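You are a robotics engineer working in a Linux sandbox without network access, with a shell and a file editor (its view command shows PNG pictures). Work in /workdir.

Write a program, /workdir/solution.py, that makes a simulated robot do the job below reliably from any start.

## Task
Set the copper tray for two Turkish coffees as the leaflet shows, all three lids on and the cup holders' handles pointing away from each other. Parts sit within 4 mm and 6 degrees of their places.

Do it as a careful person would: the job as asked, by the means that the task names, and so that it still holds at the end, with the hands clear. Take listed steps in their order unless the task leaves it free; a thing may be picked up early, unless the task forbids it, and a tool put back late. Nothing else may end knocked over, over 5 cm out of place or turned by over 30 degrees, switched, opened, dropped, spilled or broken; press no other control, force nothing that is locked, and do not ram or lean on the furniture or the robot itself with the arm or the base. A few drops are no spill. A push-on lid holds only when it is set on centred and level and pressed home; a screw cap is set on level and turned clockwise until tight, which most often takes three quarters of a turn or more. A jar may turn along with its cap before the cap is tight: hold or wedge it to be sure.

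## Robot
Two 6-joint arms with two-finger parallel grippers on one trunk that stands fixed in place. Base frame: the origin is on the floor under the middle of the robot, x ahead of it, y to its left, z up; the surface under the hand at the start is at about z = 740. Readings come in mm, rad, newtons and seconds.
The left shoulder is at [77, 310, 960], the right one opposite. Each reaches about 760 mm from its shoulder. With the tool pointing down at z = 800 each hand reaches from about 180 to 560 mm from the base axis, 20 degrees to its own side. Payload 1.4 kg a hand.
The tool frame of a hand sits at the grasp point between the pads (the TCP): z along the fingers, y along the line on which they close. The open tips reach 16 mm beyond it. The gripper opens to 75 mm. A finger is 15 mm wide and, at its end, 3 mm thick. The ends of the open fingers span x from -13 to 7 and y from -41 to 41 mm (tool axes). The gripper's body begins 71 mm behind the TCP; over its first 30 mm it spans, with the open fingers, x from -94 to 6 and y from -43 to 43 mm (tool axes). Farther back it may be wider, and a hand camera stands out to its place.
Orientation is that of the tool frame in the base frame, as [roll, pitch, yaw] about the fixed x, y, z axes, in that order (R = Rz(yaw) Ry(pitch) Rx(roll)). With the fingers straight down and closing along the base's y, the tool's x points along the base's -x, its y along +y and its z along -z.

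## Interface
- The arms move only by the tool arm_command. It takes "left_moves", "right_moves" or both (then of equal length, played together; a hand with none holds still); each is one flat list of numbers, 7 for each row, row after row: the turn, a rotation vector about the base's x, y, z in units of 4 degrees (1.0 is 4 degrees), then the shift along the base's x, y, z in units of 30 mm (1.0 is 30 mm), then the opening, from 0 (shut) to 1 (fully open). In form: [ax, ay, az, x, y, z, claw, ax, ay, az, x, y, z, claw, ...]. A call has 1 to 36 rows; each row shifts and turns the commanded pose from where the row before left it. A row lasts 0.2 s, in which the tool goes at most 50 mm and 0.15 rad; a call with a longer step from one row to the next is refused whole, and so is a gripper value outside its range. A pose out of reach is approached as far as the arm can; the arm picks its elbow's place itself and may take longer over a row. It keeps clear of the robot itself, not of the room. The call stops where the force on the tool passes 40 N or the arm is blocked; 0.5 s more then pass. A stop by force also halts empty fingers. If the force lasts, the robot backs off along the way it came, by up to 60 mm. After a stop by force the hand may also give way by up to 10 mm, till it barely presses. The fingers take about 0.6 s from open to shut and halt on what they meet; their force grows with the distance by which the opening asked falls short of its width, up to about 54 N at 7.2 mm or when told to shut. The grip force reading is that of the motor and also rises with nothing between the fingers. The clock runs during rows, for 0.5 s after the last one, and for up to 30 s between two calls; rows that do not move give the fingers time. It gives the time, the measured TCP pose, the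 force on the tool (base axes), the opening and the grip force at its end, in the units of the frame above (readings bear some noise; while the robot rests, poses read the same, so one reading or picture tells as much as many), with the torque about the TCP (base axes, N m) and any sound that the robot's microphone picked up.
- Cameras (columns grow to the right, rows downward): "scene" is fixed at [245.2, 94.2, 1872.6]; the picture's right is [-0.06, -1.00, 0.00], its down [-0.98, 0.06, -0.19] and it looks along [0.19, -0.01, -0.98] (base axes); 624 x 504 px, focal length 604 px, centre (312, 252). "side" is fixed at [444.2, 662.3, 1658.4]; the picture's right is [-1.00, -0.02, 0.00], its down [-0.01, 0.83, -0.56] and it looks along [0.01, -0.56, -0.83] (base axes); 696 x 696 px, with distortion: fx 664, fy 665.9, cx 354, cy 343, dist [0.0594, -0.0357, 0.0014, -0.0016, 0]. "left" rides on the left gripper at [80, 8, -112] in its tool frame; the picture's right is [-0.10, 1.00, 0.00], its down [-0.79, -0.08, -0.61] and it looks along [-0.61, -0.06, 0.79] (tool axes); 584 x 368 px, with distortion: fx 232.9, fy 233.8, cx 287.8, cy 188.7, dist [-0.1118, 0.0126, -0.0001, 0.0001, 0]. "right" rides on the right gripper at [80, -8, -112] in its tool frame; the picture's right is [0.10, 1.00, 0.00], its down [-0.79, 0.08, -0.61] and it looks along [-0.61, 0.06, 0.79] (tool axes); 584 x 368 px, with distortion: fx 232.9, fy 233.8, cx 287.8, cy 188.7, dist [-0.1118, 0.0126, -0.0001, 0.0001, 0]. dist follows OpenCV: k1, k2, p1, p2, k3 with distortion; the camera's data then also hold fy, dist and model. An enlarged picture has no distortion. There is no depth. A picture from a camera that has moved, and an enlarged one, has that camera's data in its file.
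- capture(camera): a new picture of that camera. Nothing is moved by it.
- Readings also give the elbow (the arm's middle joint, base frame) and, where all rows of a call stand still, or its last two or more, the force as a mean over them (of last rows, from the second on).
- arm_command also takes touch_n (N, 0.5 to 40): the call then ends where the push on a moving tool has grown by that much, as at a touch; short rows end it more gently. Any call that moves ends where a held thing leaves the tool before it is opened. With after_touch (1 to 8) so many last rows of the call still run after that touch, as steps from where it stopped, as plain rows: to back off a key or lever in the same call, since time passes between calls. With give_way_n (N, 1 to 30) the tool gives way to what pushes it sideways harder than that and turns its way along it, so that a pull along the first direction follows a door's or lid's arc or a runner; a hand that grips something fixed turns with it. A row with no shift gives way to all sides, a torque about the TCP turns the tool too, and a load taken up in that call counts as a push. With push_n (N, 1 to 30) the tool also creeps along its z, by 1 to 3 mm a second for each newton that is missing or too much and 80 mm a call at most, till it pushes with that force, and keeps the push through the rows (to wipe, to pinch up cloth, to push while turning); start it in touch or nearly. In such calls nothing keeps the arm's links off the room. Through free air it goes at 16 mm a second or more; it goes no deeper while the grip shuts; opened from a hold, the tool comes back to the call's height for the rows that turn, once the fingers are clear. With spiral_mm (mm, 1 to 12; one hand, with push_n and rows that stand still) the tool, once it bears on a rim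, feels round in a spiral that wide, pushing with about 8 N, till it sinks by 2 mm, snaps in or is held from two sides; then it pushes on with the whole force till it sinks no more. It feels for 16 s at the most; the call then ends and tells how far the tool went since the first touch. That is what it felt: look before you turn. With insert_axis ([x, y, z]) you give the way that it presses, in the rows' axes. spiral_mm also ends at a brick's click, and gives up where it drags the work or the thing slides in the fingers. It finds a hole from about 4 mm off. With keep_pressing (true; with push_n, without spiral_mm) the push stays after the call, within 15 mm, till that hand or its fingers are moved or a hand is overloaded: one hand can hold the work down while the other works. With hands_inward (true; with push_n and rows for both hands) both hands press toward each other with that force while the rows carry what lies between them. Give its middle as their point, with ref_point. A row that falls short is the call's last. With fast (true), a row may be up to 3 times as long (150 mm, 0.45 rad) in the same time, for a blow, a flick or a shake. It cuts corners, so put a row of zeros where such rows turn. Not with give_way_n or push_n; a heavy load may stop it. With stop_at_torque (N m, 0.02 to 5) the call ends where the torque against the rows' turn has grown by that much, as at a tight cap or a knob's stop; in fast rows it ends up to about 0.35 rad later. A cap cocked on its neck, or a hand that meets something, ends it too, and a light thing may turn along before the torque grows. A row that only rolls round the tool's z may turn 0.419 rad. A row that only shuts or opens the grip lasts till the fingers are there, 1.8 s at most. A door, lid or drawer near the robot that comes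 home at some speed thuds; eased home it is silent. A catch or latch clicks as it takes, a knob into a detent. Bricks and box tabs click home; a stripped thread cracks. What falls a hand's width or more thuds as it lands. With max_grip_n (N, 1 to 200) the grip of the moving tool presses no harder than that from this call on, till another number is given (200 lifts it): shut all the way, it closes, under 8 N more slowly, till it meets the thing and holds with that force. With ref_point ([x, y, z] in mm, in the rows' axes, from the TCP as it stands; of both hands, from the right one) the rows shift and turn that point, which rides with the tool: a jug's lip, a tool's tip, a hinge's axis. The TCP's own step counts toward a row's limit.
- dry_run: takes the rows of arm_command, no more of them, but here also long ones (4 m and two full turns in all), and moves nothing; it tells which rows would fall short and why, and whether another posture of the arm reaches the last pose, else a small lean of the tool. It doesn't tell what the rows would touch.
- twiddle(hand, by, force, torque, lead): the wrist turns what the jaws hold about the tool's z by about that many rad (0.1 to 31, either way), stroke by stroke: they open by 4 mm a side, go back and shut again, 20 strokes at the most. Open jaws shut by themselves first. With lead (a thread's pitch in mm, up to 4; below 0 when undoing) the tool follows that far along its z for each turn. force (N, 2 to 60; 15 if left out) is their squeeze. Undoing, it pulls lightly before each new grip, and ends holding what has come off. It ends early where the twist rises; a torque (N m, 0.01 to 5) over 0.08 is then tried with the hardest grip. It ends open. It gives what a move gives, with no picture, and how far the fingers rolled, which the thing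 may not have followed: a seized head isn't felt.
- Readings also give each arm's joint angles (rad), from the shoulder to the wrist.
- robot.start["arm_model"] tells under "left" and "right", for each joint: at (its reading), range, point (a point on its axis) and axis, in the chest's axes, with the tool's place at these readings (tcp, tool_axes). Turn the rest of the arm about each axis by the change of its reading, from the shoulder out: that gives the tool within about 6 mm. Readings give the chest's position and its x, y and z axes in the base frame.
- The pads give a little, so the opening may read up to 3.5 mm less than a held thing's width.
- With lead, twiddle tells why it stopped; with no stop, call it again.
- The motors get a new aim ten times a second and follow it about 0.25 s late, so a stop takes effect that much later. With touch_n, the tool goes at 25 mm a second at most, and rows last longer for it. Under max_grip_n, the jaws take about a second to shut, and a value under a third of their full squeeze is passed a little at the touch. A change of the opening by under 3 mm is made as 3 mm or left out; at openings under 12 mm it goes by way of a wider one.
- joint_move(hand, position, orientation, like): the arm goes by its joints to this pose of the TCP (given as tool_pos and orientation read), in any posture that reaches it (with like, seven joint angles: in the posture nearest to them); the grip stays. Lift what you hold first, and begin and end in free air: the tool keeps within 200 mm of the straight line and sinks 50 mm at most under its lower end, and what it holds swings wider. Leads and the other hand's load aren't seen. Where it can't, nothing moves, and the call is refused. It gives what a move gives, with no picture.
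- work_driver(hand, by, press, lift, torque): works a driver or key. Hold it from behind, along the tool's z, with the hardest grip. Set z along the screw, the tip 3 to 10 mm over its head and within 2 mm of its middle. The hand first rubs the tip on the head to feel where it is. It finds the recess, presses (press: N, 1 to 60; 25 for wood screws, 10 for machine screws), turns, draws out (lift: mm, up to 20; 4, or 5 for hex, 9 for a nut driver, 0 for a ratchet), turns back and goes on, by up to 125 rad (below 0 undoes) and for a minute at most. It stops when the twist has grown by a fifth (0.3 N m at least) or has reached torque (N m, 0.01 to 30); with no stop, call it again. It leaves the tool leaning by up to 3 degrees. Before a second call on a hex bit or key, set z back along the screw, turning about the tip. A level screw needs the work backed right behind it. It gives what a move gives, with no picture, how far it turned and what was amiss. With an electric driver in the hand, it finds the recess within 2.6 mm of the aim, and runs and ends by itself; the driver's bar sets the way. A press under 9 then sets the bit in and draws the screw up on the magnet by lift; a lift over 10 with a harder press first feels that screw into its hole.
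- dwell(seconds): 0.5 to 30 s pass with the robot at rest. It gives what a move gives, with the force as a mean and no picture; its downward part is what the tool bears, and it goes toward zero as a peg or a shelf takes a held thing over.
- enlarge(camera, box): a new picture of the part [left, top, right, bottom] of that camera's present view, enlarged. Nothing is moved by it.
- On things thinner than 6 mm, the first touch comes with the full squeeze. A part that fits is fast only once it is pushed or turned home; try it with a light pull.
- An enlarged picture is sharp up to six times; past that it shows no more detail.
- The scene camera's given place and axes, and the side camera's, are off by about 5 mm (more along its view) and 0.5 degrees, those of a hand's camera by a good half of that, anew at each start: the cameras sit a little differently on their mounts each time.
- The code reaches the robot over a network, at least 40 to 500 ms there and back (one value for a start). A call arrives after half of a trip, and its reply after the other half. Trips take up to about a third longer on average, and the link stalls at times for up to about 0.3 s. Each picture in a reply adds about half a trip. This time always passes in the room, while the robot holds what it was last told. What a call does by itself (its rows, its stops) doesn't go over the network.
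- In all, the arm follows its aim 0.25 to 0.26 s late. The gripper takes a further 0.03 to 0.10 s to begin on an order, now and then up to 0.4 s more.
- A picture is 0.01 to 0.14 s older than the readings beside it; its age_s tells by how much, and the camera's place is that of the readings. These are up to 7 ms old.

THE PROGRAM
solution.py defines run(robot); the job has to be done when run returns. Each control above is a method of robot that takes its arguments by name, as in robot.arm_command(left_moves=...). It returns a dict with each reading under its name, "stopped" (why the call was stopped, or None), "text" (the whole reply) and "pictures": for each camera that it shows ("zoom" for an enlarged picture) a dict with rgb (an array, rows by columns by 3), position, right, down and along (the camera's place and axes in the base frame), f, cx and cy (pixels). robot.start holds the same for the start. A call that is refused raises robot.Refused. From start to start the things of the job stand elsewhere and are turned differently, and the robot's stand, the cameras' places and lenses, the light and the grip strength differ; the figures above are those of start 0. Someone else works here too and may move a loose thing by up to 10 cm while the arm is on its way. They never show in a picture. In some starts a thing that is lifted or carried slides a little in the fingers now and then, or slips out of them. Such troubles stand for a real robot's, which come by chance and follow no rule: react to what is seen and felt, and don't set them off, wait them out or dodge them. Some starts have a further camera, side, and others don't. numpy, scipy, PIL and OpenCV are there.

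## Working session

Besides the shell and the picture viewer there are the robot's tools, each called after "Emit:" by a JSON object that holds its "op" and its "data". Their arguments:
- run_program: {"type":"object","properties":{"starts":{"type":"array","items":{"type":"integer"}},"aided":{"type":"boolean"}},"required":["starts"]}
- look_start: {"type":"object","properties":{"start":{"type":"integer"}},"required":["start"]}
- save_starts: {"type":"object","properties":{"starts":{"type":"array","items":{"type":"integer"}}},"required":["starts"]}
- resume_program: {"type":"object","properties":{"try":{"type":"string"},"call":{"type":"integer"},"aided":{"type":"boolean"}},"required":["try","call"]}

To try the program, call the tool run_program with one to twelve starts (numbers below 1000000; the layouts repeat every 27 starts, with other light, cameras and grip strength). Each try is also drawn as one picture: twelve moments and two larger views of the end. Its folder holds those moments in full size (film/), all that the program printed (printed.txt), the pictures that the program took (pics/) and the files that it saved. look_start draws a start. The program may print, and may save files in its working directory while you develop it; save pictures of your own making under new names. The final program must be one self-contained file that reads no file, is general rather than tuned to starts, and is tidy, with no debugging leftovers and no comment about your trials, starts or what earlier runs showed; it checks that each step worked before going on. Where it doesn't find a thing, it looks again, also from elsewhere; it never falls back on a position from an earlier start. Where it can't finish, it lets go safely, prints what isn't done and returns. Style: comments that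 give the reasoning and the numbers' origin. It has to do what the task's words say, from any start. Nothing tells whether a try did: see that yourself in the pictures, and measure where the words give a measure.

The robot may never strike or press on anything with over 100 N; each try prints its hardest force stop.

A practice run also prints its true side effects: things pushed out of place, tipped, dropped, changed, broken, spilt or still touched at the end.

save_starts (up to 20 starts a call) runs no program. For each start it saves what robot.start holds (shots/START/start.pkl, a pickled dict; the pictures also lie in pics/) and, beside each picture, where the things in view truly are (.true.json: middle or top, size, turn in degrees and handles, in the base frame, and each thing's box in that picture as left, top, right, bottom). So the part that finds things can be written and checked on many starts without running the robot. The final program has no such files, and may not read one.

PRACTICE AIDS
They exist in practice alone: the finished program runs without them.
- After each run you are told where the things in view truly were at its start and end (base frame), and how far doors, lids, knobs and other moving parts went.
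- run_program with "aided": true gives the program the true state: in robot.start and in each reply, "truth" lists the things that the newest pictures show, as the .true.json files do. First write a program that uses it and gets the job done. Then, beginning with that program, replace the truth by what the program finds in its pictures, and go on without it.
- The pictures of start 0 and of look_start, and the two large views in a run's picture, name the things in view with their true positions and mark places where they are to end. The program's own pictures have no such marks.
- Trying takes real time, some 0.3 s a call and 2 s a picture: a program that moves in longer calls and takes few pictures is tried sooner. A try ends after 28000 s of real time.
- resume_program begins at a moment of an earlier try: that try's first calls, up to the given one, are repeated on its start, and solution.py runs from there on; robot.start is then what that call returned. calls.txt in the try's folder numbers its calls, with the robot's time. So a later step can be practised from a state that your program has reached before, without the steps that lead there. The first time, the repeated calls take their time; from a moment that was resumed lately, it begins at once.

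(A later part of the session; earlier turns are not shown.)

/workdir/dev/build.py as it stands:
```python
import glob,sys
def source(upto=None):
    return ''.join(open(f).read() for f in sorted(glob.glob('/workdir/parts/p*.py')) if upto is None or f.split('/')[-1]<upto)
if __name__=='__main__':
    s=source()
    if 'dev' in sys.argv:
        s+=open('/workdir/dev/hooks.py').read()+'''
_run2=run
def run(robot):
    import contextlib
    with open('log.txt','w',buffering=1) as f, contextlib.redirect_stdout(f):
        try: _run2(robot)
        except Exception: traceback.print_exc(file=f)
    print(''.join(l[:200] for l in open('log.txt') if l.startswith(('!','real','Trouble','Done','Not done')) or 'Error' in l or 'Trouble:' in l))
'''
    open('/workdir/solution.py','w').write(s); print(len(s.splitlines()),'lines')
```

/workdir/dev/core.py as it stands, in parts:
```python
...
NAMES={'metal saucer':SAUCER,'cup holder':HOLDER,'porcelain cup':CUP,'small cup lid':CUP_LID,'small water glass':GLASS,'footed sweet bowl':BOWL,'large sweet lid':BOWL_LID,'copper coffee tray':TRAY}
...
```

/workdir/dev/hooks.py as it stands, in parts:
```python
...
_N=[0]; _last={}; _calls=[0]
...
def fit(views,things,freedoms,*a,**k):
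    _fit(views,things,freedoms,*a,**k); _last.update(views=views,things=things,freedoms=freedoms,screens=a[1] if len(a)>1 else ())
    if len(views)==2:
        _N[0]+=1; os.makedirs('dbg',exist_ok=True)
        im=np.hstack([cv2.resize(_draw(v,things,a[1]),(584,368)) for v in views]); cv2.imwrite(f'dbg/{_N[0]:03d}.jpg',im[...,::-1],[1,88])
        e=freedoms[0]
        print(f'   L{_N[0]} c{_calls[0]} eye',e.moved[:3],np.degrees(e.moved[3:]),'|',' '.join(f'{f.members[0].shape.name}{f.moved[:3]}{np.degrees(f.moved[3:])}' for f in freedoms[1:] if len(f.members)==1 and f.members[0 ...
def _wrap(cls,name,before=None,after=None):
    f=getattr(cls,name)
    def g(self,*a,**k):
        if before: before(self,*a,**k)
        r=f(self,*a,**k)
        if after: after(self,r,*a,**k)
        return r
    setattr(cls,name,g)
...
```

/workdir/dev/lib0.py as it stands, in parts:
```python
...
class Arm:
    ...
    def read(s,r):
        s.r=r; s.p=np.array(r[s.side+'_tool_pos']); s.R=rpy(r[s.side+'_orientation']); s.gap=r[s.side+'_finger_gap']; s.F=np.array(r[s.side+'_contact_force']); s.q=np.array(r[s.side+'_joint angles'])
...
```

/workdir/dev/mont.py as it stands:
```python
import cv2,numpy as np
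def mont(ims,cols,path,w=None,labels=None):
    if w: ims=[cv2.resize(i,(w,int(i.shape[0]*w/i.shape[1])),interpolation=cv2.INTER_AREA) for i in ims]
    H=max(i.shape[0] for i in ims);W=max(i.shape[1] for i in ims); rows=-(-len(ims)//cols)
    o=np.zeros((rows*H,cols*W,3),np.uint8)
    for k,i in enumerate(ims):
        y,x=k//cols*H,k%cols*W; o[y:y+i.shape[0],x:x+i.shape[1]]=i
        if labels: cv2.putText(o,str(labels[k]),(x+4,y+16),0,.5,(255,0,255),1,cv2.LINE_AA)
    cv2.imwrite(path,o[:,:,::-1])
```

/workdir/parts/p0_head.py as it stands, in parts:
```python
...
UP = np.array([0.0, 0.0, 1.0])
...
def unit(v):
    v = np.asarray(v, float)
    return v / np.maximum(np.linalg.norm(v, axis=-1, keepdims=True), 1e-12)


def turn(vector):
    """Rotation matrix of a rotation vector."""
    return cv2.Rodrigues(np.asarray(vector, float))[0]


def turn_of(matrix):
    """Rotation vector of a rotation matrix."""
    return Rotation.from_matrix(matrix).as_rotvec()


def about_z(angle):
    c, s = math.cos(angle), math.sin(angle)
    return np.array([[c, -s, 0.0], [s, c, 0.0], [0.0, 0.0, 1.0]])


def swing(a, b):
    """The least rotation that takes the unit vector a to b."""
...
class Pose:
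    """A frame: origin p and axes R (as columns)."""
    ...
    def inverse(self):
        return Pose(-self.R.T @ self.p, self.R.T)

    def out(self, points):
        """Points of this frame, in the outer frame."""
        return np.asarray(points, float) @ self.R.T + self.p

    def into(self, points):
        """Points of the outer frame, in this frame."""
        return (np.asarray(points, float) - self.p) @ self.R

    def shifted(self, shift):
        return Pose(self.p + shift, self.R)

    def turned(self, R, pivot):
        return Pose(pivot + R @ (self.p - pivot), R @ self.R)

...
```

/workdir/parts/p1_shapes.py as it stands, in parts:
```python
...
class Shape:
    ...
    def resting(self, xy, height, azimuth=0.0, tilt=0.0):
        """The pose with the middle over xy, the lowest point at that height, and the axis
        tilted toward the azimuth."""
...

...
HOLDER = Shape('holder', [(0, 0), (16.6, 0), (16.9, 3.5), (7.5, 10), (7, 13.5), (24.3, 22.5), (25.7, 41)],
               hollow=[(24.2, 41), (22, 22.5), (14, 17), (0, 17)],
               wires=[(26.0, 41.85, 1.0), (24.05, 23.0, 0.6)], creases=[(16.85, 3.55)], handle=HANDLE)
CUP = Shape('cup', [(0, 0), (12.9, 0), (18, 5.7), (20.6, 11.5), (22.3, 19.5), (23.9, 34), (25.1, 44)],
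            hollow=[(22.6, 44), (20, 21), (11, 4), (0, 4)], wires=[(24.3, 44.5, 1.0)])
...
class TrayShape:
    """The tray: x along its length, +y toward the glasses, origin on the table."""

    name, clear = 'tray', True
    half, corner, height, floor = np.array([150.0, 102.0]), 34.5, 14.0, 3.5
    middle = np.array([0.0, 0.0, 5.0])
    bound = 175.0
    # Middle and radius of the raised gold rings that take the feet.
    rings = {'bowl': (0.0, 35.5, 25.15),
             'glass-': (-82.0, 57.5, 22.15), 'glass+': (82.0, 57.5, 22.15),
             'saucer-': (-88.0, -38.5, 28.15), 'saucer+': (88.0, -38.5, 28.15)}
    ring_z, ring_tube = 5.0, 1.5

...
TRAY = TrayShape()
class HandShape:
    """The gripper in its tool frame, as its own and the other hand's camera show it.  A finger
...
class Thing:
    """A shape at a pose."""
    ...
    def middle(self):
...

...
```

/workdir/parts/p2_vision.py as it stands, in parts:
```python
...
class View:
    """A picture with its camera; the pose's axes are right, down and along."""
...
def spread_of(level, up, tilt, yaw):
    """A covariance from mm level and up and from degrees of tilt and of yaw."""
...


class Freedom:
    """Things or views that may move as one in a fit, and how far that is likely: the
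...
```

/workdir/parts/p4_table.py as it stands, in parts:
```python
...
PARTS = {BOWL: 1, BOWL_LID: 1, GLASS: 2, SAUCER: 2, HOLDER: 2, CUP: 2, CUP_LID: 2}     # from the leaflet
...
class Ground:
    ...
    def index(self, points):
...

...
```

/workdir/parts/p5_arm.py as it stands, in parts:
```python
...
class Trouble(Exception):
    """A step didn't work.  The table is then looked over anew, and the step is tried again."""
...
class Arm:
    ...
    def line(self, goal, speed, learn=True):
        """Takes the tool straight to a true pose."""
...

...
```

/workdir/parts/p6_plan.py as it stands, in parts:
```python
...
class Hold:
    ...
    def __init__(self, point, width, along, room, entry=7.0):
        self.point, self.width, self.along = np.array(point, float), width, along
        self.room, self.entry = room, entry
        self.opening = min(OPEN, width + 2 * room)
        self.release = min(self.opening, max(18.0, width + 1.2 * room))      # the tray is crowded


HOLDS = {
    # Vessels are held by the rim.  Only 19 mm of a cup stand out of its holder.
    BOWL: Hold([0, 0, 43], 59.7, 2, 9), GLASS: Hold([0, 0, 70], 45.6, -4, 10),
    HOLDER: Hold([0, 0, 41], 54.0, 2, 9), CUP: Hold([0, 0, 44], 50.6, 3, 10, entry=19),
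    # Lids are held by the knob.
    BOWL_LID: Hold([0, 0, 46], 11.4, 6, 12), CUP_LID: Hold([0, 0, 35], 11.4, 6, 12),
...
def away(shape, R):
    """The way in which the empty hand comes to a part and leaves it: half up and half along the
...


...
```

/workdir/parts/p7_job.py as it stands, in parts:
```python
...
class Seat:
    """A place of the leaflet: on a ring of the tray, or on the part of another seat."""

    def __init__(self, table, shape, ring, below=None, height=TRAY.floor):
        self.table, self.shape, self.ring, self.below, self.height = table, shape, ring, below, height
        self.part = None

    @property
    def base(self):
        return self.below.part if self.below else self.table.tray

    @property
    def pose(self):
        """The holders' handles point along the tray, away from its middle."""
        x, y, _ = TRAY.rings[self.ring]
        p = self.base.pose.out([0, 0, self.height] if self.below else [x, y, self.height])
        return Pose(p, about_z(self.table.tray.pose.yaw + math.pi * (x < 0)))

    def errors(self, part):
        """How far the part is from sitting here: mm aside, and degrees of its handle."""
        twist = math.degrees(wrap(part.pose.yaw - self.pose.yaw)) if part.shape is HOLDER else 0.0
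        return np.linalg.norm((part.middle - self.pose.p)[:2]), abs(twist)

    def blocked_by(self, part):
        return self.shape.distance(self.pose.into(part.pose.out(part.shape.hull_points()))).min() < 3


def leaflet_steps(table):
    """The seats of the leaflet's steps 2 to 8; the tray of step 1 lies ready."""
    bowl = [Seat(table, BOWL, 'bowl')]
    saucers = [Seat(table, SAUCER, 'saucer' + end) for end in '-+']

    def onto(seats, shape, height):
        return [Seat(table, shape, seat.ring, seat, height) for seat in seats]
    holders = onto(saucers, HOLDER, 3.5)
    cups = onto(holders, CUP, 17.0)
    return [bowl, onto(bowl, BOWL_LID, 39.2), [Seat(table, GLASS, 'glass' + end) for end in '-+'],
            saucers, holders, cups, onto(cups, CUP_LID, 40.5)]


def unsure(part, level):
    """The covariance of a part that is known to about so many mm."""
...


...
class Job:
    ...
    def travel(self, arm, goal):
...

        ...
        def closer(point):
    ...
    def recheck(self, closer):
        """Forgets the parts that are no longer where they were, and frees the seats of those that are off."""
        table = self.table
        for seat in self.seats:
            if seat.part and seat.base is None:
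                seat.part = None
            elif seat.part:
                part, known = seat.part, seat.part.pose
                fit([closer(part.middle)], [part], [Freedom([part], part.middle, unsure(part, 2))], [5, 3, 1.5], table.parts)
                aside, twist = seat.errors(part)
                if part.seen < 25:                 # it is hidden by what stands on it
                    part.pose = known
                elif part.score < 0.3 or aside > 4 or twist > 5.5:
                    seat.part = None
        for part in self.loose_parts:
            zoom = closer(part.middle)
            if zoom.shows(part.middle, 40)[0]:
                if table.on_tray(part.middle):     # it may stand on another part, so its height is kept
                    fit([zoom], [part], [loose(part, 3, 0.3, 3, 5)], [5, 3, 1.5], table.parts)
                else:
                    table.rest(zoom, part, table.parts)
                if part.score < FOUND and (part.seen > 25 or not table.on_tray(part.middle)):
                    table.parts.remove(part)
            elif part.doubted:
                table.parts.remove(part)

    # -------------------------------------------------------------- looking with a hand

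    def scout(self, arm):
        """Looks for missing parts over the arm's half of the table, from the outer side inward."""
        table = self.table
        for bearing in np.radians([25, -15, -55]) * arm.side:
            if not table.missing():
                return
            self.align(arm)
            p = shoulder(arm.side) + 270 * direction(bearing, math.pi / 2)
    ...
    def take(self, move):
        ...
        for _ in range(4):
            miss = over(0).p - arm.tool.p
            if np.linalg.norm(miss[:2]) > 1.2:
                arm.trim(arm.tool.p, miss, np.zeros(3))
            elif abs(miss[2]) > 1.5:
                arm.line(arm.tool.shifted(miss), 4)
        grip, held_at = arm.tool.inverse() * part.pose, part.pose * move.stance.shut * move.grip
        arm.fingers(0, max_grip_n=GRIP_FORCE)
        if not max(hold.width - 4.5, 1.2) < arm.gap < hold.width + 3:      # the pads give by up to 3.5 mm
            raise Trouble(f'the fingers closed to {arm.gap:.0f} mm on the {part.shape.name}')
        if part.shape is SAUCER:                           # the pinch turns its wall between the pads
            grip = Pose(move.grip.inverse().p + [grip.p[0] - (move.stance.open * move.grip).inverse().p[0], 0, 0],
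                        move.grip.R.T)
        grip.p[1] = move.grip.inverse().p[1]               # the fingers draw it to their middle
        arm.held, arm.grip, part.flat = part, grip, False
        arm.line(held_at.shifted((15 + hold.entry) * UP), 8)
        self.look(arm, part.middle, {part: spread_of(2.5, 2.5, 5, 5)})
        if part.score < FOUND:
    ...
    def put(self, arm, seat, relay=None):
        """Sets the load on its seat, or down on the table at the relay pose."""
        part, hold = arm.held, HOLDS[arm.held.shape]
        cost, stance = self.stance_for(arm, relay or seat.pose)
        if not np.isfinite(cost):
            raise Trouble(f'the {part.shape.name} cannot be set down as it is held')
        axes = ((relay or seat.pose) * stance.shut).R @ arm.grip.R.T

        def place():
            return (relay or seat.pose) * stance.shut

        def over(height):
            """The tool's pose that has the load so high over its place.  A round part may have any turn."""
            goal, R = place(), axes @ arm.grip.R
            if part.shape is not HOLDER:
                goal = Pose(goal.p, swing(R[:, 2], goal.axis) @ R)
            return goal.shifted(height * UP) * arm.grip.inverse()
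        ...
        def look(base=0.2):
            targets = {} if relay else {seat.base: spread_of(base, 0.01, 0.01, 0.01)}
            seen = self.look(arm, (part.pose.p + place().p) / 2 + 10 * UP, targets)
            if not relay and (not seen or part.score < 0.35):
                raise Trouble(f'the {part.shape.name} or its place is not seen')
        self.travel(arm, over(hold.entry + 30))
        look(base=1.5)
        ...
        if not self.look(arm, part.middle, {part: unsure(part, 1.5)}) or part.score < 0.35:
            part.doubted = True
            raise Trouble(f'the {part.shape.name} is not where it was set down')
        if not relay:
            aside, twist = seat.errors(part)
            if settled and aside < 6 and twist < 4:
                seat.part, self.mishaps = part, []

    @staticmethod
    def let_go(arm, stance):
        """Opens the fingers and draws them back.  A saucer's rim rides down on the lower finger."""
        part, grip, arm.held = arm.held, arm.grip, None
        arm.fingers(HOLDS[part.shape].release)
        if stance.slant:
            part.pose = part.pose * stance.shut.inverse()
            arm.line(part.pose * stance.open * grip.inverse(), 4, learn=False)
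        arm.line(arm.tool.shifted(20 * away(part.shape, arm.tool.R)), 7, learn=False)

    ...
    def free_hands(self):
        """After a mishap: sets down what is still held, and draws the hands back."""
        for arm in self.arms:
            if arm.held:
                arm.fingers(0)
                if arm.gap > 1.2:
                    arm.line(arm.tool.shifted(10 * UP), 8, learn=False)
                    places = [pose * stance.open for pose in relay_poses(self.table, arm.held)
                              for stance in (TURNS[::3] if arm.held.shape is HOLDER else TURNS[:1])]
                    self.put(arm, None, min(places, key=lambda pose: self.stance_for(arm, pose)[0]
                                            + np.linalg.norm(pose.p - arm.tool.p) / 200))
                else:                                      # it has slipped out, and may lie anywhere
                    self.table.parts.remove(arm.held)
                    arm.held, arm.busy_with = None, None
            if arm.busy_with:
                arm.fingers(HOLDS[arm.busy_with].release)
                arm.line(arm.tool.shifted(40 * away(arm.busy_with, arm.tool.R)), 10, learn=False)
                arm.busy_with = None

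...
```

```bash
cd /workdir; rm -rf runs/00* runs/01*; cp -r parts parts_bak2; python - <<'E'
import re
def sub(f,a,b,n=1):
    s=open('parts/'+f).read(); assert s.count(a)>=1,(f,a); assert n!=1 or s.count(a)==1,(f,a,s.count(a)); open('parts/'+f,'w').write(s.replace(a,b))
sub('p1_shapes.py',"34.5, 14.0, 3.5","34.5, 14.0, 3.8")
sub('p1_shapes.py',"(22, 22.5), (14, 17), (0, 17)]","(22, 23.5), (7, 14.5), (0, 14)]")
J='p7_job.py'
sub(J,"onto(saucers, HOLDER, 3.5)","onto(saucers, HOLDER, 3.8)")
sub(J,"onto(holders, CUP, 17.0)","onto(holders, CUP, 13.9)")
sub(J,"BOWL_LID, 39.2)","BOWL_LID, 38.6)")
sub(J,"CUP_LID, 40.5)","CUP_LID, 39.4)")
sub(J,'''    @property
    def pose(self):
        """The holders' handles point along the tray, away from its middle."""
        x, y, _ = TRAY.rings[self.ring]
        p = self.base.pose.out([0, 0, self.height] if self.below else [x, y, self.height])
        return Pose(p, about_z(self.table.tray.pose.yaw + math.pi * (x < 0)))
''','''    @property
    def under(self):
        """The parts that bear this seat's, from the top down."""
        return [self.below.part] + self.below.under if self.below else []

    @property
    def centre(self):
        return self.table.tray.pose.out([*TRAY.rings[self.ring][:2], 0])

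    @property
    def pose(self):
        """The holders' handles point along the tray, away from its middle."""
        p = (self.base.pose.p if self.below else self.centre) + self.height * UP
        return Pose(p, about_z(self.table.tray.pose.yaw + math.pi * (TRAY.rings[self.ring][0] < 0)))
''')
s=open('parts/'+J).read()
a=s.index("        for seat in self.seats:\n            if seat.part and seat.base is None:")
b=s.index("        for part in self.loose_parts:\n            zoom = closer")
s=s[:a]+'''        for ring in TRAY.rings:
            stack, borne = [seat for seat in self.seats if seat.ring == ring and seat.part], False
            view = stack and closer(stack[-1].part.middle)
            for seat in stack[::-1]:
                # What bears a well seated part is in its place, but a holder may still be turned.
                if borne and seat.shape is not HOLDER or self.sits(seat, view, borne):
                    borne = True
                else:
                    for upper in stack[stack.index(seat):]:
                        upper.part = None
                    borne = False
'''+s[b:]
s=s.replace('''    # -------------------------------------------------------------- looking with a hand
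''','''    def sits(self, seat, view, covered):
        """Whether the view shows the seat's part well seated.  From above, only a lid tells its tilt,
        by its knob; other parts that are not down in their places show it by standing aside."""
        part, known, lid = seat.part, seat.part.pose, seat.shape.knob is not None
        spread = spread_of(0.3 if covered else 2, 0.01, 4 if lid else 0.01, 4)
        fit([view], [part], [Freedom([part], part.middle, spread)], [5, 3, 2, 1.5], self.table.parts, step=2.0)
        aside, twist = seat.errors(part)
        part.flat = part.score > 0.3 and aside < 3.8 and twist < 5 and part.tilt < 4.5
        if part.flat:
            part.pose = Pose([*part.pose.p[:2], known.p[2]], about_z(part.pose.yaw))
        return part.flat

    # -------------------------------------------------------------- looking with a hand
''')
a=s.index("        def place():\n")
b=s.index("    @staticmethod\n    def let_go")
s=s[:a]+'''        # A tipped saucer goes down 4 mm short, so that the far edge of its foot lands well inside
        # the ring, and is then slid on till that edge all but touches the ring.
        ahead = -((relay or seat.pose) * stance.shut).R[:, 1] * [1, 1, 0] * (stance.slant > 0 and not relay)

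        def place(on=-4.0):
            return ((relay or seat.pose) * stance.shut).shifted(on * ahead)

        def over(height):
            """The tool's pose that has the load so high over its place.  A round part may have any turn."""
            goal, R = place(), axes @ arm.grip.R
            if part.shape is not HOLDER:
                goal = Pose(goal.p, swing(R[:, 2], goal.axis) @ R)
            return goal.shifted(height * UP) * arm.grip.inverse()

        def off(on=-4.0):
            miss = place(on).p - part.pose.p
            return np.linalg.norm(miss[:2]), -miss[2], math.degrees(np.linalg.norm(turn_of(over(0).R @ arm.tool.R.T)))

        def trim(on=-4.0):
            for _ in range(3):
                if off(on)[0] > 0.7 or off(on)[2] > 1:
                    arm.trim(part.pose.p, place(on).p - part.pose.p, turn_of(over(0).R @ arm.tool.R.T))

        def look(base=0.2):
            targets = {} if relay else {thing: spread_of(base, 0.01, 0.01, 0.01) for thing in seat.under}
            seen = self.look(arm, (part.pose.p + place().p) / 2 + 10 * UP, targets)
            if part.score < 0.35:
                raise Trouble(f'the {part.shape.name} does not sit in the fingers as it should')
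            if not relay and not seen:
                raise Trouble(f'the place of the {part.shape.name} is not where it was')
        self.travel(arm, over(hold.entry + 30))
        look(base=1.5)
        for attempt in range(4):
            arm.line(over(hold.entry), 8)
            for _ in range(3):
                look(base=0.5 if attempt else 0.2)
                aside, above, askew = off()
                if aside < (4 if relay else 1.5 if ahead.any() else 1) and (relay or askew < 1.5):
                    break
                if above < hold.entry - 3:
                    arm.line(over(hold.entry), 8)
                trim()
            # The aim lies 3 mm too deep, which the soft arm turns into a push of a newton or two.
            arm.line(arm.tool.shifted(place().p - part.pose.p - 3 * UP), 5, learn=False)
            if ahead.any():
                arm.line(arm.tool.shifted(place(0.8).p - part.pose.p - 2 * UP), 2, learn=False)
            look()
            if ahead.any() and off(0.8)[0] > 1.2:
                trim(0.8)
                look()
            aside, above, askew = off(0.8)
            if above < 3 if relay else aside < 2.2 and above < 2.2 and askew < 3:
                break
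        else:
            if above > 7 and not relay:
                raise Trouble(f'the {part.shape.name} does not go down into its place')
        # The plays of a stack may add up to more than is allowed; a low part can draw it back to the middle.
        if not relay and part.shape in (HOLDER, CUP) and np.linalg.norm((seat.centre - part.pose.p)[:2]) > 2:
            arm.trim(part.pose.p, 0.7 * (seat.centre - part.pose.p), np.zeros(3))
        self.let_go(arm, stance)
        under = {} if relay else {thing: spread_of(0.7, 0.01, 0.01, 1) for thing in seat.under}
        self.look(arm, part.middle, {part: spread_of(2, 1.5, 3, 3), **under})
        settled = part.score > 0.35 and part.tilt < 3.6 and abs(part.pose.p[2] - (relay or seat.pose).p[2]) < 3.5
        if settled:
            part.flat, part.pose = True, part.shape.resting(part.middle, (relay or seat.pose).p[2], part.pose.yaw)
        arm.line(arm.tool.shifted(25 * away(part.shape, arm.tool.R)), 12)
        arm.busy_with = None
        if not self.look(arm, part.middle, {part: unsure(part, 1.5)}) or part.score < 0.35:
            part.doubted = True
            raise Trouble(f'the {part.shape.name} is not where it was set down')
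        if not relay:
            aside, twist = seat.errors(part)
            if settled and aside < 3.8 and twist < 4:
                seat.part, self.mishaps = part, []

'''+s[b:]
s=s.replace("        axes = ((relay or seat.pose) * stance.shut).R @ arm.grip.R.T\n\n        # A tipped","        axes = ((relay or seat.pose) * stance.shut).R @ arm.grip.R.T\n        # A tipped")
s=s.replace('''        if not max(hold.width - 4.5, 1.2) < arm.gap < hold.width + 3:      # the pads give by up to 3.5 mm
''','''        if not hold.fits(arm.gap):
''')
s=s.replace('''                if arm.gap > 1.2:
''','''                if HOLDS[arm.held.shape].fits(arm.gap):
''')
s=s.replace('''                    arm.held, arm.busy_with = None, None
''','''                    arm.held = None
''')
open('parts/'+J,'w').write(s)
sub('p6_plan.py','''# the tray is crowded
''','''# the tray is crowded

    def fits(self, gap):
        """Whether fingers shut to this gap have the part between them.  The pads give by up to 3.5 mm."""
        return max(self.width - 4.5, 1.2) < gap < self.width + 3
''')
E
cat >> dev/hooks.py <<'E'
DUMP=True
def _dump(s,r,arm,views,point,targets,astray):
    if not DUMP or not r: return
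    os.makedirs('dump',exist_ok=True)
    pickle.dump(dict(views=[dict(png=cv2.imencode('.png',v.rgb)[1],f=v.f,c=v.centre,dist=v.dist,p=v.pose.p,R=v.pose.R) for v in views],
        things=[dict(name=t.shape.name,p=t.pose.p,R=t.pose.R,flat=t.flat,score=t.score,held=t is arm.held,fitted=t in _last['things'],rider=t in s.riders,target=t in targets) for t in s.table.things],
        tool=(arm.tool.p,arm.tool.R),gap=arm.gap,side=arm.side,truth=_last.get('truth'),point=point),open(f'dump/{_N[0]:03d}.pkl','wb'))
_wrap(Job,'match',None,_dump)
def _inf(s,r,arm,place):
    if not np.isfinite(r[0]) and not _last.get('inf'):
        import copy; a=copy.copy(arm); a.robot=None; _last['inf']=1; print('! infinite stance',r[0],place.p)
        P=lambda q:(q.p,q.R)
        pickle.dump(dict(things=[(t.shape.name,P(t.pose),t is arm.held) for t in s.table.things],grip=P(arm.grip),place=P(place),state=arm.state,mount=P(arm.mount),side=arm.side,heights=s.table.ground.heights),open('inf.pkl','wb'))
_wrap(Job,'stance_for',None,_inf)
E
sed -i 's/^_wrap(Job,.put.,None,_chk)//' dev/hooks.py; python dev/build.py dev; python -c "import solution"
```

```text
2012 lines
```

```bash
cd /workdir; python - <<'E'
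s=open('parts/p7_job.py').read()
a='''            if part.score < 0.35:
                raise Trouble(f'the {part.shape.name} does not sit in the fingers as it should')
            if not relay and not seen:
                raise Trouble(f'the place of the {part.shape.name} is not where it was')
'''
assert a in s
s=s.replace(a,'''            if not relay and (not seen or part.score < 0.35):
                raise Trouble(f'the {part.shape.name} or its place is not seen')
''')
open('parts/p7_job.py','w').write(s)
E
python dev/build.py dev
```

```text
2010 lines
```

Emit:
{"op": "run_program", "data": {"starts": [2,3,5,7], "aided": true}}

```text
start 2: the program ran to its end; ended at 1381 s after 887 calls; force stops 0; side effects: none; picture: runs/026_start2/film.png
truly, at the start (base frame, mm): copper coffee tray middle [465.0, 99.0, 747.0], turned -173.0 degrees; metal saucer middle [457.0, 310.0, 756.0], turned -90.0 degrees; cup holder middle [457.0, 433.0, 769.0], turned -37.0 degrees; porcelain cup middle [550.0, 300.0, 770.0], turned -90.0 degrees; small cup lid middle [570.0, 451.0, 770.0], turned 7.0 degrees; small water glass middle [675.0, 408.0, 784.0], turned 74.0 degrees; metal saucer middle [410.0, -197.0, 756.0], turned 17.0 degrees; cup holder middle [420.0, -303.0, 769.0], turned -88.0 degrees; porcelain cup middle [520.0, -190.0, 770.0], turned -84.0 degrees; small cup lid middle [543.0, -325.0, 770.0], turned 131.0 degrees; small water glass middle [624.0, -290.0, 784.0], turned -84.0 degrees; footed sweet bowl middle [625.0, 331.0, 770.0], turned -165.0 degrees; large sweet lid middle [597.0, -204.0, 776.0], turned 17.0 degrees; cup board middle [545.0, 355.0, 744.0], turned -90.0 degrees
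truly, at the end (base frame, mm): copper coffee tray middle [465.0, 99.0, 747.0], turned -173.0 degrees; metal saucer middle [549.0, 147.0, 752.0], turned -122.0 degrees; cup holder middle [340.0, 280.0, 761.0], turned -56.0 degrees; porcelain cup middle [336.0, 289.0, 776.0], turned -25.0 degrees; small cup lid middle [338.0, -124.0, 763.0], turned 128.0 degrees; small water glass middle [554.0, 52.0, 780.0], turned 61.0 degrees; metal saucer middle [375.0, 127.0, 752.0], turned 132.0 degrees; cup holder middle [366.0, 126.0, 769.0], turned -173.0 degrees; porcelain cup middle [375.0, 127.0, 784.0], turned -27.0 degrees; small cup lid middle [375.0, 126.0, 823.0], turned 97.0 degrees; small water glass middle [390.0, 33.0, 780.0], turned -98.0 degrees; footed sweet bowl middle [470.0, 65.0, 766.0], turned -159.0 degrees; large sweet lid middle [470.0, 65.0, 810.0], turned 54.0 degrees; sweets board middle [521.0, -245.0, 744.0], turned -84.0 degrees
Trouble: the bowl lid or a thing near it is not where it was
Trouble: the holder or a thing near it is not where it was
Trouble: no holder is found
! dev time limit
    if time.time()-_T0>LIMIT_S: print('! dev time limit'); raise SystemError
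SystemError

start 3: the program ran to its end; ended at 1334 s after 1171 calls; force stops 0; side effects: none; picture: runs/026_start3/film.png
truly, at the start (base frame, mm): copper coffee tray middle [520.0, 67.0, 747.0], turned -90.0 degrees; metal saucer middle [420.0, 291.0, 756.0], turned -94.0 degrees; cup holder middle [400.0, 426.0, 769.0], turned -134.0 degrees; porcelain cup middle [523.0, 309.0, 770.0], turned -92.0 degrees; small cup lid middle [530.0, 390.0, 770.0], turned -98.0 degrees; small water glass middle [616.0, 438.0, 784.0], turned -63.0 degrees; metal saucer middle [394.0, -190.0, 754.0], turned 72.0 degrees; cup holder middle [404.0, -333.0, 769.0], turned -112.0 degrees; porcelain cup middle [518.0, -199.0, 770.0], turned 171.0 degrees; small cup lid middle [590.0, -314.0, 770.0], turned 104.0 degrees; small water glass middle [666.0, -266.0, 784.0], turned -164.0 degrees; footed sweet bowl middle [616.0, 311.0, 770.0], turned -92.0 degrees; large sweet lid middle [639.0, -145.0, 776.0], turned -149.0 degrees; sweets board middle [545.0, -225.0, 744.0], turned -90.0 degrees; cup board middle [520.0, 364.0, 744.0], turned -92.0 degrees
truly, at the end (base frame, mm): copper coffee tray middle [523.0, 64.0, 747.0], turned -89.0 degrees; metal saucer middle [483.0, 152.0, 752.0], turned -80.0 degrees; cup holder middle [483.0, 162.0, 769.0], turned 91.0 degrees; porcelain cup middle [484.0, 152.0, 784.0], turned -104.0 degrees; small cup lid middle [484.0, 152.0, 823.0], turned 63.0 degrees; small water glass middle [579.0, 146.0, 780.0], turned -122.0 degrees; metal saucer middle [487.0, -25.0, 752.0], turned 131.0 degrees; cup holder middle [486.0, -34.0, 769.0], turned -91.0 degrees; porcelain cup middle [487.0, -25.0, 784.0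], turned 38.0 degrees; small cup lid middle [487.0, -26.0, 823.0], turned 134.0 degrees; small water glass middle [581.0, -18.0, 780.0], turned -139.0 degrees; footed sweet bowl middle [558.0, 65.0, 766.0], turned -153.0 degrees; large sweet lid middle [558.0, 65.0, 810.0], turned -98.0 degrees
Trouble: the holder does not go down into its place
! infinite stance inf [ 340. -380.  740.]
Done: the tray is set.
real time 1959.9640910625458

start 5: the program ran to its end; ended at 919 s after 741 calls; force stops 0; side effects: none; picture: runs/026_start5/film.png
truly, at the start (base frame, mm): copper coffee tray middle [471.0, 13.0, 747.0], turned 21.0 degrees; metal saucer middle [406.0, 241.0, 756.0], turned -122.0 degrees; cup holder middle [449.0, 484.0, 761.0], turned -110.0 degrees; porcelain cup middle [551.0, 296.0, 770.0], turned -89.0 degrees; small cup lid middle [559.0, 391.0, 770.0], turned 173.0 degrees; small water glass middle [638.0, 340.0, 784.0], turned 151.0 degrees; metal saucer middle [398.0, -215.0, 756.0], turned -91.0 degrees; cup holder middle [422.0, -370.0, 769.0], turned 85.0 degrees; porcelain cup middle [551.0, -184.0, 770.0], turned -31.0 degrees; small cup lid middle [573.0, -368.0, 770.0], turned -3.0 degrees; small water glass middle [506.0, -326.0, 784.0], turned -101.0 degrees; footed sweet bowl middle [643.0, 255.0, 770.0], turned -90.0 degrees; large sweet lid middle [643.0, -225.0, 776.0], turned -90.0 degrees; cup board middle [545.0, 305.0, 744.0], turned -90.0 degrees; teal t-shirt middle [666.0, 561.0, 771.0], its own corners (two of the hem, then the upper outer ends) [[700.0, 533.0, 742.0], [642.0, 544.0, 741.0], [580.0, 529.0, 741.0], [714.0, 598.0, 741.0]], the middle of its top edge [609.0, 576.0, 762.0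], 20% lying open; sweets board middle [545.0, -275.0, 744.0], turned -90.0 degrees
truly, at the end (base frame, mm): copper coffee tray middle [473.0, 14.0, 747.0], turned 22.0 degrees; metal saucer middle [406.0, -54.0, 752.0], turned 162.0 degrees; cup holder middle [397.0, -57.0, 769.0], turned -158.0 degrees; porcelain cup middle [569.0, 13.0, 784.0], turned -60.0 degrees; small cup lid middle [569.0, 13.0, 823.0], turned 55.0 degrees; small water glass middle [527.0, 98.0, 780.0], turned 174.0 degrees; metal saucer middle [570.0, 12.0, 752.0], turned -173.0 degrees; cup holder middle [579.0, 16.0, 769.0], turned 23.0 degrees; porcelain cup middle [407.0, -54.0, 784.0], turned 170.0 degrees; small cup lid middle [408.0, -55.0, 823.0], turned 9.0 degrees; small water glass middle [375.0, 39.0, 780.0], turned 160.0 degrees; footed sweet bowl middle [460.0, 47.0, 766.0], turned -67.0 degrees; large sweet lid middle [459.0, 47.0, 810.0], turned -69.0 degrees
Trouble: the glass or a thing near it is not where it was
Done: the tray is set.
real time 1358.2400755882263

start 7: the program ran to its end; ended at 642 s after 580 calls; force stops 0; side effects: none; picture: runs/026_start7/film.png
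truly, at the start (base frame, mm): copper coffee tray middle [489.0, -32.0, 747.0], turned 93.0 degrees; metal saucer middle [431.0, 216.0, 756.0], turned -84.0 degrees; cup holder middle [394.0, 329.0, 769.0], turned 179.0 degrees; porcelain cup middle [638.0, 348.0, 770.0], turned -35.0 degrees; small cup lid middle [553.0, 282.0, 770.0], turned 95.0 degrees; small water glass middle [520.0, 358.0, 784.0], turned -6.0 degrees; metal saucer middle [435.0, -311.0, 756.0], turned 72.0 degrees; cup holder middle [416.0, -437.0, 769.0], turned -71.0 degrees; porcelain cup middle [546.0, -275.0, 770.0], turned -93.0 degrees; small cup lid middle [540.0, -384.0, 770.0], turned -93.0 degrees; small water glass middle [616.0, -423.0, 784.0], turned 33.0 degrees; footed sweet bowl middle [649.0, 223.0, 770.0], turned 125.0 degrees; large sweet lid middle [630.0, -261.0, 776.0], turned 131.0 degrees; sweets board middle [538.0, -329.0, 744.0], turned -93.0 degrees; cup board middle [545.0, 255.0, 744.0], turned -90.0 degrees; teal t-shirt middle [666.0, 511.0, 771.0], its own corners (two of the hem, then the upper outer ends) [[700.0, 483.0, 742.0], [642.0, 494.0, 741.0], [580.0, 479.0, 741.0], [714.0, 548.0, 741.0]], the middle of its top edge [609.0, 526.0, 762.0], 20% lying open
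truly, at the end (base frame, mm): copper coffee tray middle [489.0, -32.0, 747.0], turned 93.0 degrees; metal saucer middle [523.0, 58.0, 752.0], turned -6.0 degrees; cup holder middle [523.0, 67.0, 769.0], turned 92.0 degrees; porcelain cup middle [523.0, 57.0, 784.0], turned -122.0 degrees; small cup lid middle [523.0, 57.0, 823.0], turned 29.0 degrees; small water glass middle [427.0, 48.0, 780.0], turned 107.0 degrees; metal saucer middle [533.0, -119.0, 752.0], turned 38.0 degrees; cup holder middle [534.0, -129.0, 769.0], turned -85.0 degrees; porcelain cup middle [532.0, -119.0, 784.0], turned -69.0 degrees; small cup lid middle [532.0, -118.0, 823.0], turned -101.0 degrees; small water glass middle [437.0, -118.0, 780.0], turned -13.0 degrees; footed sweet bowl middle [454.0, -34.0, 766.0], turned 48.0 degrees; large sweet lid middle [455.0, -34.0, 810.0], turned -137.0 degrees
Trouble: the saucer or a thing near it is not where it was
Done: the tray is set.
real time 924.1920065879822
```

```bash
cd /workdir; for s in 2 3 5 7; do echo == $s; grep -E "^PUT|^Trouble|^SURVEY|recheck|^!" runs/026_start$s/log.txt | cut -c1-250 | sed -E 's/^(SURVEY c[0-9]+ t[0-9]+).*/\1/; s/ +/ /g; s/score //' ; done
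```

```text
== 2
SURVEY c23 t61
PUT c90 bowl ok [ 1.2 -0.4 0. ] tilt 0.0 0.73 yaw 0.0
Trouble: the bowl lid or a thing near it is not where it was
 recheck bowl:0.70/164/1.1
SURVEY c126 t230
PUT c178 bowl lid ok [2.5 0.8 0. ] tilt 0.0 0.72 yaw 0.0
PUT c224 glass ok [-0.5 0.4 0. ] tilt 0.0 0.66 yaw 0.0
PUT c267 glass ok [ 0.9 0.9 -0. ] tilt 0.0 0.71 yaw 0.0
PUT c335 saucer ok [2.3 0.4 0. ] tilt 0.0 0.69 yaw 0.0
PUT c381 saucer ok [0.7 1.4 0. ] tilt 0.0 0.42 yaw 0.0
PUT c421 holder ok [-0.3 0.7 -0. ] tilt 0.0 0.71 yaw 0.2
PUT c491 holder ok [ 0.9 -0.1 0. ] tilt 0.0 0.69 yaw 0.0
PUT c547 cup ok [-0.4 1. -0. ] tilt 0.0 0.83 yaw 0.0
PUT c580 cup ok [0.6 1. 0. ] tilt 0.0 0.74 yaw 0.0
PUT c628 cup lid ok [ 1.2 -0.7 -0. ] tilt 0.0 0.84 yaw 0.0
PUT c672 cup lid ok [-0.5 -0.9 -0. ] tilt 0.0 0.68 yaw 0.0
 recheck bowl:0.65/89/0.8 bowl lid:0.78/164/1.7 glass:0.60/235/0.5 glass:0.60/233/1.4 saucer:0.65/138/2.1 saucer:0.67/87/2.6 holder:0.72/165/0.5 cup:0.60/24/2.1 cup lid:0.87/147/2.8
SURVEY c690 t1343
PUT c723 cup lid relay [-0.9 0.8 0. ] tilt 0.0 0.75 yaw 0.0
PUT c774 cup relay [ 1.2 -0.3 15.7] tilt 1.6 0.68 yaw 0.0
Trouble: the holder or a thing near it is not where it was
 recheck bowl:0.64/68/0.8 bowl lid:0.76/163/1.4 glass:0.60/235/0.3 glass:0.61/233/1.6 saucer:0.61/150/2.2 saucer:0.00/0/2.6 holder:0.74/164/0.5 cup:0.00/0/2.5 cup lid:0.87/147/3.0
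SURVEY c835 t1775
Trouble: no holder is found
 recheck bowl:0.51/85/0.8 bowl lid:0.75/163/1.6 glass:0.60/235/0.4 glass:0.60/233/1.4 saucer:0.61/199/2.4 saucer:0.27/87/2.6 holder:0.75/163/0.6 cup:0.38/29/2.4 cup lid:0.87/147/2.8
! dev time limit
== 3
SURVEY c23 t61
PUT c65 bowl ok [-0.1 -0.3 0. ] tilt 0.0 0.72 yaw 0.0
PUT c138 bowl lid ok [1.9 1.7 0. ] tilt 0.0 0.72 yaw 0.0
PUT c190 glass ok [-0.1 -2.1 0. ] tilt 0.0 0.63 yaw 0.0
PUT c290 glass ok [ 1.4 -1.5 0. ] tilt 0.0 0.47 yaw 0.0
PUT c333 saucer REJECT [ 3.7 -1.9 0. ] tilt 0.0 0.66 yaw 0.0
PUT c426 saucer ok [ 3. -2.2 0. ] tilt 0.0 0.61 yaw 0.0
PUT c467 saucer ok [3. 0.7 0. ] tilt 0.0 0.60 yaw 0.0
PUT c530 holder ok [0.3 0.2 0. ] tilt 0.0 0.67 yaw 0.3
PUT c619 holder REJECT [0.3 0.9 4.7] tilt 0.9 0.66 yaw -1.9
PUT c706 holder REJECT [1.1 0.3 3.7] tilt 1.7 0.64 yaw -0.7
PUT c774 holder REJECT [-0.1 0.6 4.7] tilt 0.8 0.68 yaw -0.4
PUT c842 holder REJECT [0.4 0.4 4.1] tilt 1.5 0.67 yaw -2.5
Trouble: the holder does not go down into its place
! infinite stance inf [ 340. -380. 740.]
PUT c943 holder relay [ 0.5 -0.8 0. ] tilt 0.0 0.65 yaw -0.6
 recheck bowl:0.60/77/0.9 bowl lid:0.72/166/1.6 glass:0.67/235/2.7 glass:0.64/235/1.1 saucer:0.59/47/0.8 saucer:0.70/199/2.3 holder:0.74/234/2.3
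SURVEY c963 t1684
PUT c999 holder ok [-0.6 0.1 0. ] tilt 0.0 0.67 yaw -2.8
PUT c1030 cup ok [-0.2 -1.3 0. ] tilt 0.0 0.83 yaw 0.0
PUT c1074 cup ok [ 0.5 -0.6 0. ] tilt 0.0 0.84 yaw 0.0
PUT c1114 cup lid ok [-0.5 -0.2 0. ] tilt 0.0 0.84 yaw 0.0
PUT c1156 cup lid ok [ 1. -1.2 -0. ] tilt 0.0 0.79 yaw 0.0
 recheck bowl:0.44/52/0.9 bowl lid:0.73/166/1.6 glass:0.67/235/2.6 glass:0.65/235/1.1 saucer:0.00/0/0.5 saucer:0.67/77/2.1 holder:0.78/172/2.3 holder:0.77/183/0.6 cup:0.00/0/1.6 cup:0.33/30/1.2 cup lid:0.87/141/1.5 cup lid:0.88/149/1.1
SURVEY c1171 t1960
== 5
SURVEY c24 t63
PUT c61 bowl ok [0.3 0.2 0. ] tilt 0.0 0.64 yaw 0.0
PUT c109 bowl lid ok [0.6 0.8 0. ] tilt 0.0 0.70 yaw 0.0
PUT c153 glass ok [-1.5 0.8 -0. ] tilt 0.0 0.59 yaw 0.0
Trouble: the glass or a thing near it is not where it was
 recheck bowl:0.66/59/0.6 bowl lid:0.84/139/1.0 glass:0.57/155/0.6
SURVEY c181 t317
PUT c217 glass ok [-1.9 -0.2 0. ] tilt 0.0 0.63 yaw 0.0
PUT c299 saucer ok [1.6 0.7 0. ] tilt 0.0 0.68 yaw 0.0
PUT c372 saucer ok [ 1.9 -2.2 0. ] tilt 0.0 0.48 yaw 0.0
PUT c411 holder REJECT [-0.6 -0.3 1.1] tilt 5.4 0.64 yaw -0.1
PUT c491 holder REJECT [-1.5 1.4 1. ] tilt 5.9 0.66 yaw -0.2
PUT c523 holder ok [-0.2 0.4 0. ] tilt 0.0 0.66 yaw -0.5
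PUT c557 holder ok [0.9 0.5 0. ] tilt 0.0 0.77 yaw 1.7
PUT c587 cup ok [ 1.5 -0.5 0. ] tilt 0.0 0.81 yaw 0.0
PUT c629 cup ok [ 0.6 -0.5 -0. ] tilt 0.0 0.80 yaw 0.0
PUT c672 cup lid ok [ 0. -0.3 -0. ] tilt 0.0 0.83 yaw 0.0
PUT c726 cup lid ok [ 0.9 -0.7 -0. ] tilt 0.0 0.80 yaw 0.0
 recheck bowl:0.00/0/0.5 bowl lid:0.80/138/1.2 glass:0.57/156/0.8 glass:0.71/233/2.2 saucer:0.54/12/1.2 saucer:0.70/88/1.4 holder:0.80/97/1.3 holder:0.58/141/1.2 cup:0.32/5/2.4 cup:0.36/37/1.7 cup lid:0.88/125/1.0 cup lid:0.82/140/0.5
SURVEY c741 t1358
== 7
SURVEY c23 t57
PUT c69 bowl ok [ 0.3 -0.2 0. ] tilt 0.0 0.71 yaw 0.0
PUT c126 bowl lid ok [0.7 3. 0. ] tilt 0.0 0.76 yaw 0.0
PUT c173 glass ok [ 0.8 1.9 -0. ] tilt 0.0 0.71 yaw 0.0
PUT c212 glass ok [-0.2 1.1 0. ] tilt 0.0 0.63 yaw 0.0
Trouble: the saucer or a thing near it is not where it was
 recheck bowl:0.39/36/1.2 bowl lid:0.88/154/1.2 glass:0.54/159/1.5 glass:0.64/233/0.6
SURVEY c240 t375
PUT c277 saucer ok [ 2.3 -1.5 0. ] tilt 0.0 0.70 yaw 0.0
PUT c327 saucer ok [ 1.8 -0.4 0. ] tilt 0.0 0.63 yaw 0.0
PUT c364 holder ok [ 0.2 -0.6 -0. ] tilt 0.0 0.67 yaw -0.2
PUT c408 holder ok [ 0.9 -0.7 0. ] tilt 0.0 0.70 yaw -0.2
PUT c445 cup ok [-0.4 0.2 -0. ] tilt 0.0 0.73 yaw 0.0
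PUT c489 cup ok [ 0.6 -1.6 0. ] tilt 0.0 0.73 yaw 0.0
PUT c523 cup lid ok [-0.9 1.8 -0. ] tilt 0.0 0.80 yaw 0.0
PUT c565 cup lid ok [ 0.8 0.1 -0. ] tilt 0.0 0.79 yaw 0.0
 recheck bowl:0.71/64/1.2 bowl lid:0.85/154/0.7 glass:0.55/159/1.6 glass:0.65/233/0.3 saucer:0.57/99/1.8 saucer:0.81/86/1.4 holder:0.60/150/0.7 holder:0.63/157/1.3 cup:0.79/19/0.9 cup:0.41/37/1.2 cup lid:0.87/139/1.8 cup lid:0.87/147/1.3
SURVEY c580 t924
```

```bash
cd /workdir; cat > dev/dumps.py <<'E'
from core import *
SH={s.name:s for s in list(PARTS)+[TRAY]}
TN={v:k for k,v in NAMES.items()}
def load(f):
    d=pickle.load(open(f,'rb'))
    d['V']=[View(dict(rgb=cv2.imdecode(v['png'],1),f=v['f'][0],fy=v['f'][1],cx=v['c'][0],cy=v['c'][1],dist=v['dist'],right=v['R'][:,0],down=v['R'][:,1],along=v['R'][:,2],position=v['p']),Pose(v['p'],v['R'])) for v in d['views']]
    d['T']=[]
    for t in d['things']:
        th=Thing(SH[t['name']],Pose(t['p'],t['R'])); th.flat=t['flat']; th.info=t; th.score=t['score']; d['T'].append(th)
    d['hand']=Thing(HandShape(d['gap']),Pose(*d['tool']))
    return d
def truth_of(d,th):
    c=[t for t in d['truth'] or [] if t['name']==TN[th.shape]]
    if not c: return None,None
    def mid(t):
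        p=np.array(t['centre'],float)
        return p-9.5*about_z(math.radians(t['yaw']))[:,0]*(th.shape is HOLDER)
    t=min(c,key=lambda t:np.linalg.norm(mid(t)-th.middle))
    return (mid(t),t) if np.linalg.norm(mid(t)-th.middle)<22 else (None,None)
E
cat > dev/t16.py <<'E'
from dumps import *
import collections
S=collections.defaultdict(list)
for f in sorted(glob.glob('/workdir/runs/026_start*/dump/*.pkl')):
    d=pickle.load(open(f,'rb'))
    T=[]
    for t in d['things']:
        th=Thing(SH[t['name']],Pose(t['p'],t['R'])); th.info=t; T.append(th)
    tp,tt=truth_of(d,T[0])
    for th in T:
        if th.info['held'] and tp is not None and np.linalg.norm(th.middle-T[0].middle)<170 and th.info['score']>.4:
            p,t=truth_of(d,th)
            if p is None: continue
            e=T[0].pose.into(th.middle)-Pose([*tp[:2],740],about_z(math.radians(tt['yaw']))).into(p)
            v=T[0].pose.R.T@unit(th.middle-d['views'][0]['p'])
            S[th.shape.name,f.split('/')[-3][4:],d['side']].append([e@v,np.linalg.norm(e-(e@v)*v),e[2],np.linalg.norm(th.middle-d['views'][0]['p']),v[2]])
for k in sorted(S): a=np.array(S[k]); print(k,len(a),'depth,perp,z,dist,vz',a.mean(0),a.std(0)[:1])
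E
cd dev; python t16.py
```

```text
('bowl', 'start2', 1) 9 depth,perp,z,dist,vz [ -0.19   0.76   0.55 158.04  -0.52] [0.48]
('bowl', 'start3', 1) 4 depth,perp,z,dist,vz [  0.09   1.17   0.64 150.18  -0.63] [0.17]
('bowl', 'start5', 1) 3 depth,perp,z,dist,vz [ -0.04   0.66   0.56 155.05  -0.54] [0.68]
('bowl', 'start7', 1) 5 depth,perp,z,dist,vz [ -0.19   0.88   0.59 147.96  -0.43] [0.36]
('bowl lid', 'start2', -1) 7 depth,perp,z,dist,vz [ -0.97   1.53   1.71 145.85  -0.55] [0.37]
('bowl lid', 'start3', -1) 9 depth,perp,z,dist,vz [ -0.77   2.03   1.79 143.8   -0.41] [0.74]
('bowl lid', 'start5', -1) 5 depth,perp,z,dist,vz [  1.39   1.52   0.31 156.69  -0.51] [0.62]
('bowl lid', 'start7', -1) 7 depth,perp,z,dist,vz [ -1.13   1.64   1.76 152.49  -0.53] [0.86]
('cup', 'start2', -1) 3 depth,perp,z,dist,vz [ -1.41   0.54   1.32 158.79  -0.95] [0.24]
('cup', 'start2', 1) 10 depth,perp,z,dist,vz [  2.55   1.33  -2.39 164.95  -0.89] [2.74]
('cup', 'start3', -1) 5 depth,perp,z,dist,vz [  0.71   1.13  -0.16 153.78  -0.86] [0.41]
('cup', 'start3', 1) 3 depth,perp,z,dist,vz [ -0.16   0.86   0.53 155.91  -0.84] [0.42]
('cup', 'start5', -1) 3 depth,perp,z,dist,vz [  0.06   1.17   0.47 163.24  -0.85] [0.51]
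('cup', 'start5', 1) 5 depth,perp,z,dist,vz [ -0.5    0.55  -0.06 156.25  -0.53] [0.64]
('cup', 'start7', -1) 4 depth,perp,z,dist,vz [  0.44   1.11  -0.28 161.41  -0.95] [0.31]
('cup', 'start7', 1) 5 depth,perp,z,dist,vz [  0.94   1.39   0.63 148.94  -0.54] [0.54]
('cup lid', 'start2', -1) 5 depth,perp,z,dist,vz [  1.81   1.67   0.13 150.72  -0.61] [0.27]
('cup lid', 'start2', 1) 6 depth,perp,z,dist,vz [  1.87   1.59  -0.56 157.16  -0.62] [0.88]
('cup lid', 'start3', -1) 5 depth,perp,z,dist,vz [  0.21   1.89   0.47 150.07  -0.91] [0.71]
('cup lid', 'start3', 1) 4 depth,perp,z,dist,vz [  0.61   1.54   0.25 153.24  -0.86] [0.61]
('cup lid', 'start5', -1) 5 depth,perp,z,dist,vz [  0.76   2.57  -1.94 158.98  -0.85] [0.53]
('cup lid', 'start5', 1) 9 depth,perp,z,dist,vz [  1.78   0.39  -0.73 151.81  -0.51] [0.67]
('cup lid', 'start7', -1) 3 depth,perp,z,dist,vz [  1.95   1.27  -1.1  153.79  -0.62] [0.55]
('cup lid', 'start7', 1) 5 depth,perp,z,dist,vz [  2.41   0.9   -0.85 151.93  -0.64] [0.7]
('glass', 'start2', -1) 5 depth,perp,z,dist,vz [ -0.19   0.46   0.33 144.59  -0.52] [0.12]
('glass', 'start2', 1) 5 depth,perp,z,dist,vz [  1.72   1.43  -0.36 144.25  -0.26] [0.5]
('glass', 'start3', -1) 18 depth,perp,z,dist,vz [ -4.7   10.24  11.22 132.13  -0.3 ] [1.93]
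('glass', 'start3', 1) 7 depth,perp,z,dist,vz [  0.17   0.83   0.14 146.09  -0.52] [0.63]
('glass', 'start5', -1) 5 depth,perp,z,dist,vz [  0.67   0.77  -0.31 167.97  -0.86] [0.37]
('glass', 'start5', 1) 4 depth,perp,z,dist,vz [  0.85   0.65  -0.3  153.47  -0.54] [0.29]
('glass', 'start7', -1) 5 depth,perp,z,dist,vz [ -1.07   0.85  -0.09 147.92  -0.52] [0.35]
('glass', 'start7', 1) 5 depth,perp,z,dist,vz [  1.58   1.75  -2.2  160.84  -0.84] [0.48]
('holder', 'start2', -1) 11 depth,perp,z,dist,vz [ -1.43   0.94   1.61 155.73  -0.96] [0.35]
('holder', 'start2', 1) 5 depth,perp,z,dist,vz [  1.02   1.08  -0.21 157.23  -0.7 ] [0.45]
('holder', 'start3', -1) 81 depth,perp,z,dist,vz [ -3.34   0.81   3.12 152.34  -0.85] [1.19]
('holder', 'start3', 1) 9 depth,perp,z,dist,vz [  0.03   1.46   0.74 154.5   -0.84] [0.29]
('holder', 'start5', -1) 8 depth,perp,z,dist,vz [  0.42   0.93  -0.13 157.03  -0.69] [1.01]
('holder', 'start5', 1) 20 depth,perp,z,dist,vz [  1.47   1.32  -0.92 162.6   -0.85] [0.59]
('holder', 'start7', -1) 4 depth,perp,z,dist,vz [  1.2    0.72  -0.49 155.69  -0.71] [0.4]
('holder', 'start7', 1) 5 depth,perp,z,dist,vz [  0.01   1.3    0.97 151.67  -0.61] [0.17]
('saucer', 'start2', -1) 16 depth,perp,z,dist,vz [ -0.36   1.19   0.93 174.83  -0.53] [0.76]
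('saucer', 'start3', -1) 4 depth,perp,z,dist,vz [ -1.06   1.07   1.3  173.78  -0.57] [1.1]
('saucer', 'start3', 1) 23 depth,perp,z,dist,vz [ -1.71   0.88   1.43 175.76  -0.48] [1.34]
('saucer', 'start5', -1) 15 depth,perp,z,dist,vz [ -4.54   1.     2.82 183.22  -0.56] [0.72]
('saucer', 'start5', 1) 11 depth,perp,z,dist,vz [ -0.29   1.14   0.85 177.73  -0.54] [0.48]
('saucer', 'start7', 1) 10 depth,perp,z,dist,vz [ -0.75   1.45   1.31 175.28  -0.49] [0.84]
```

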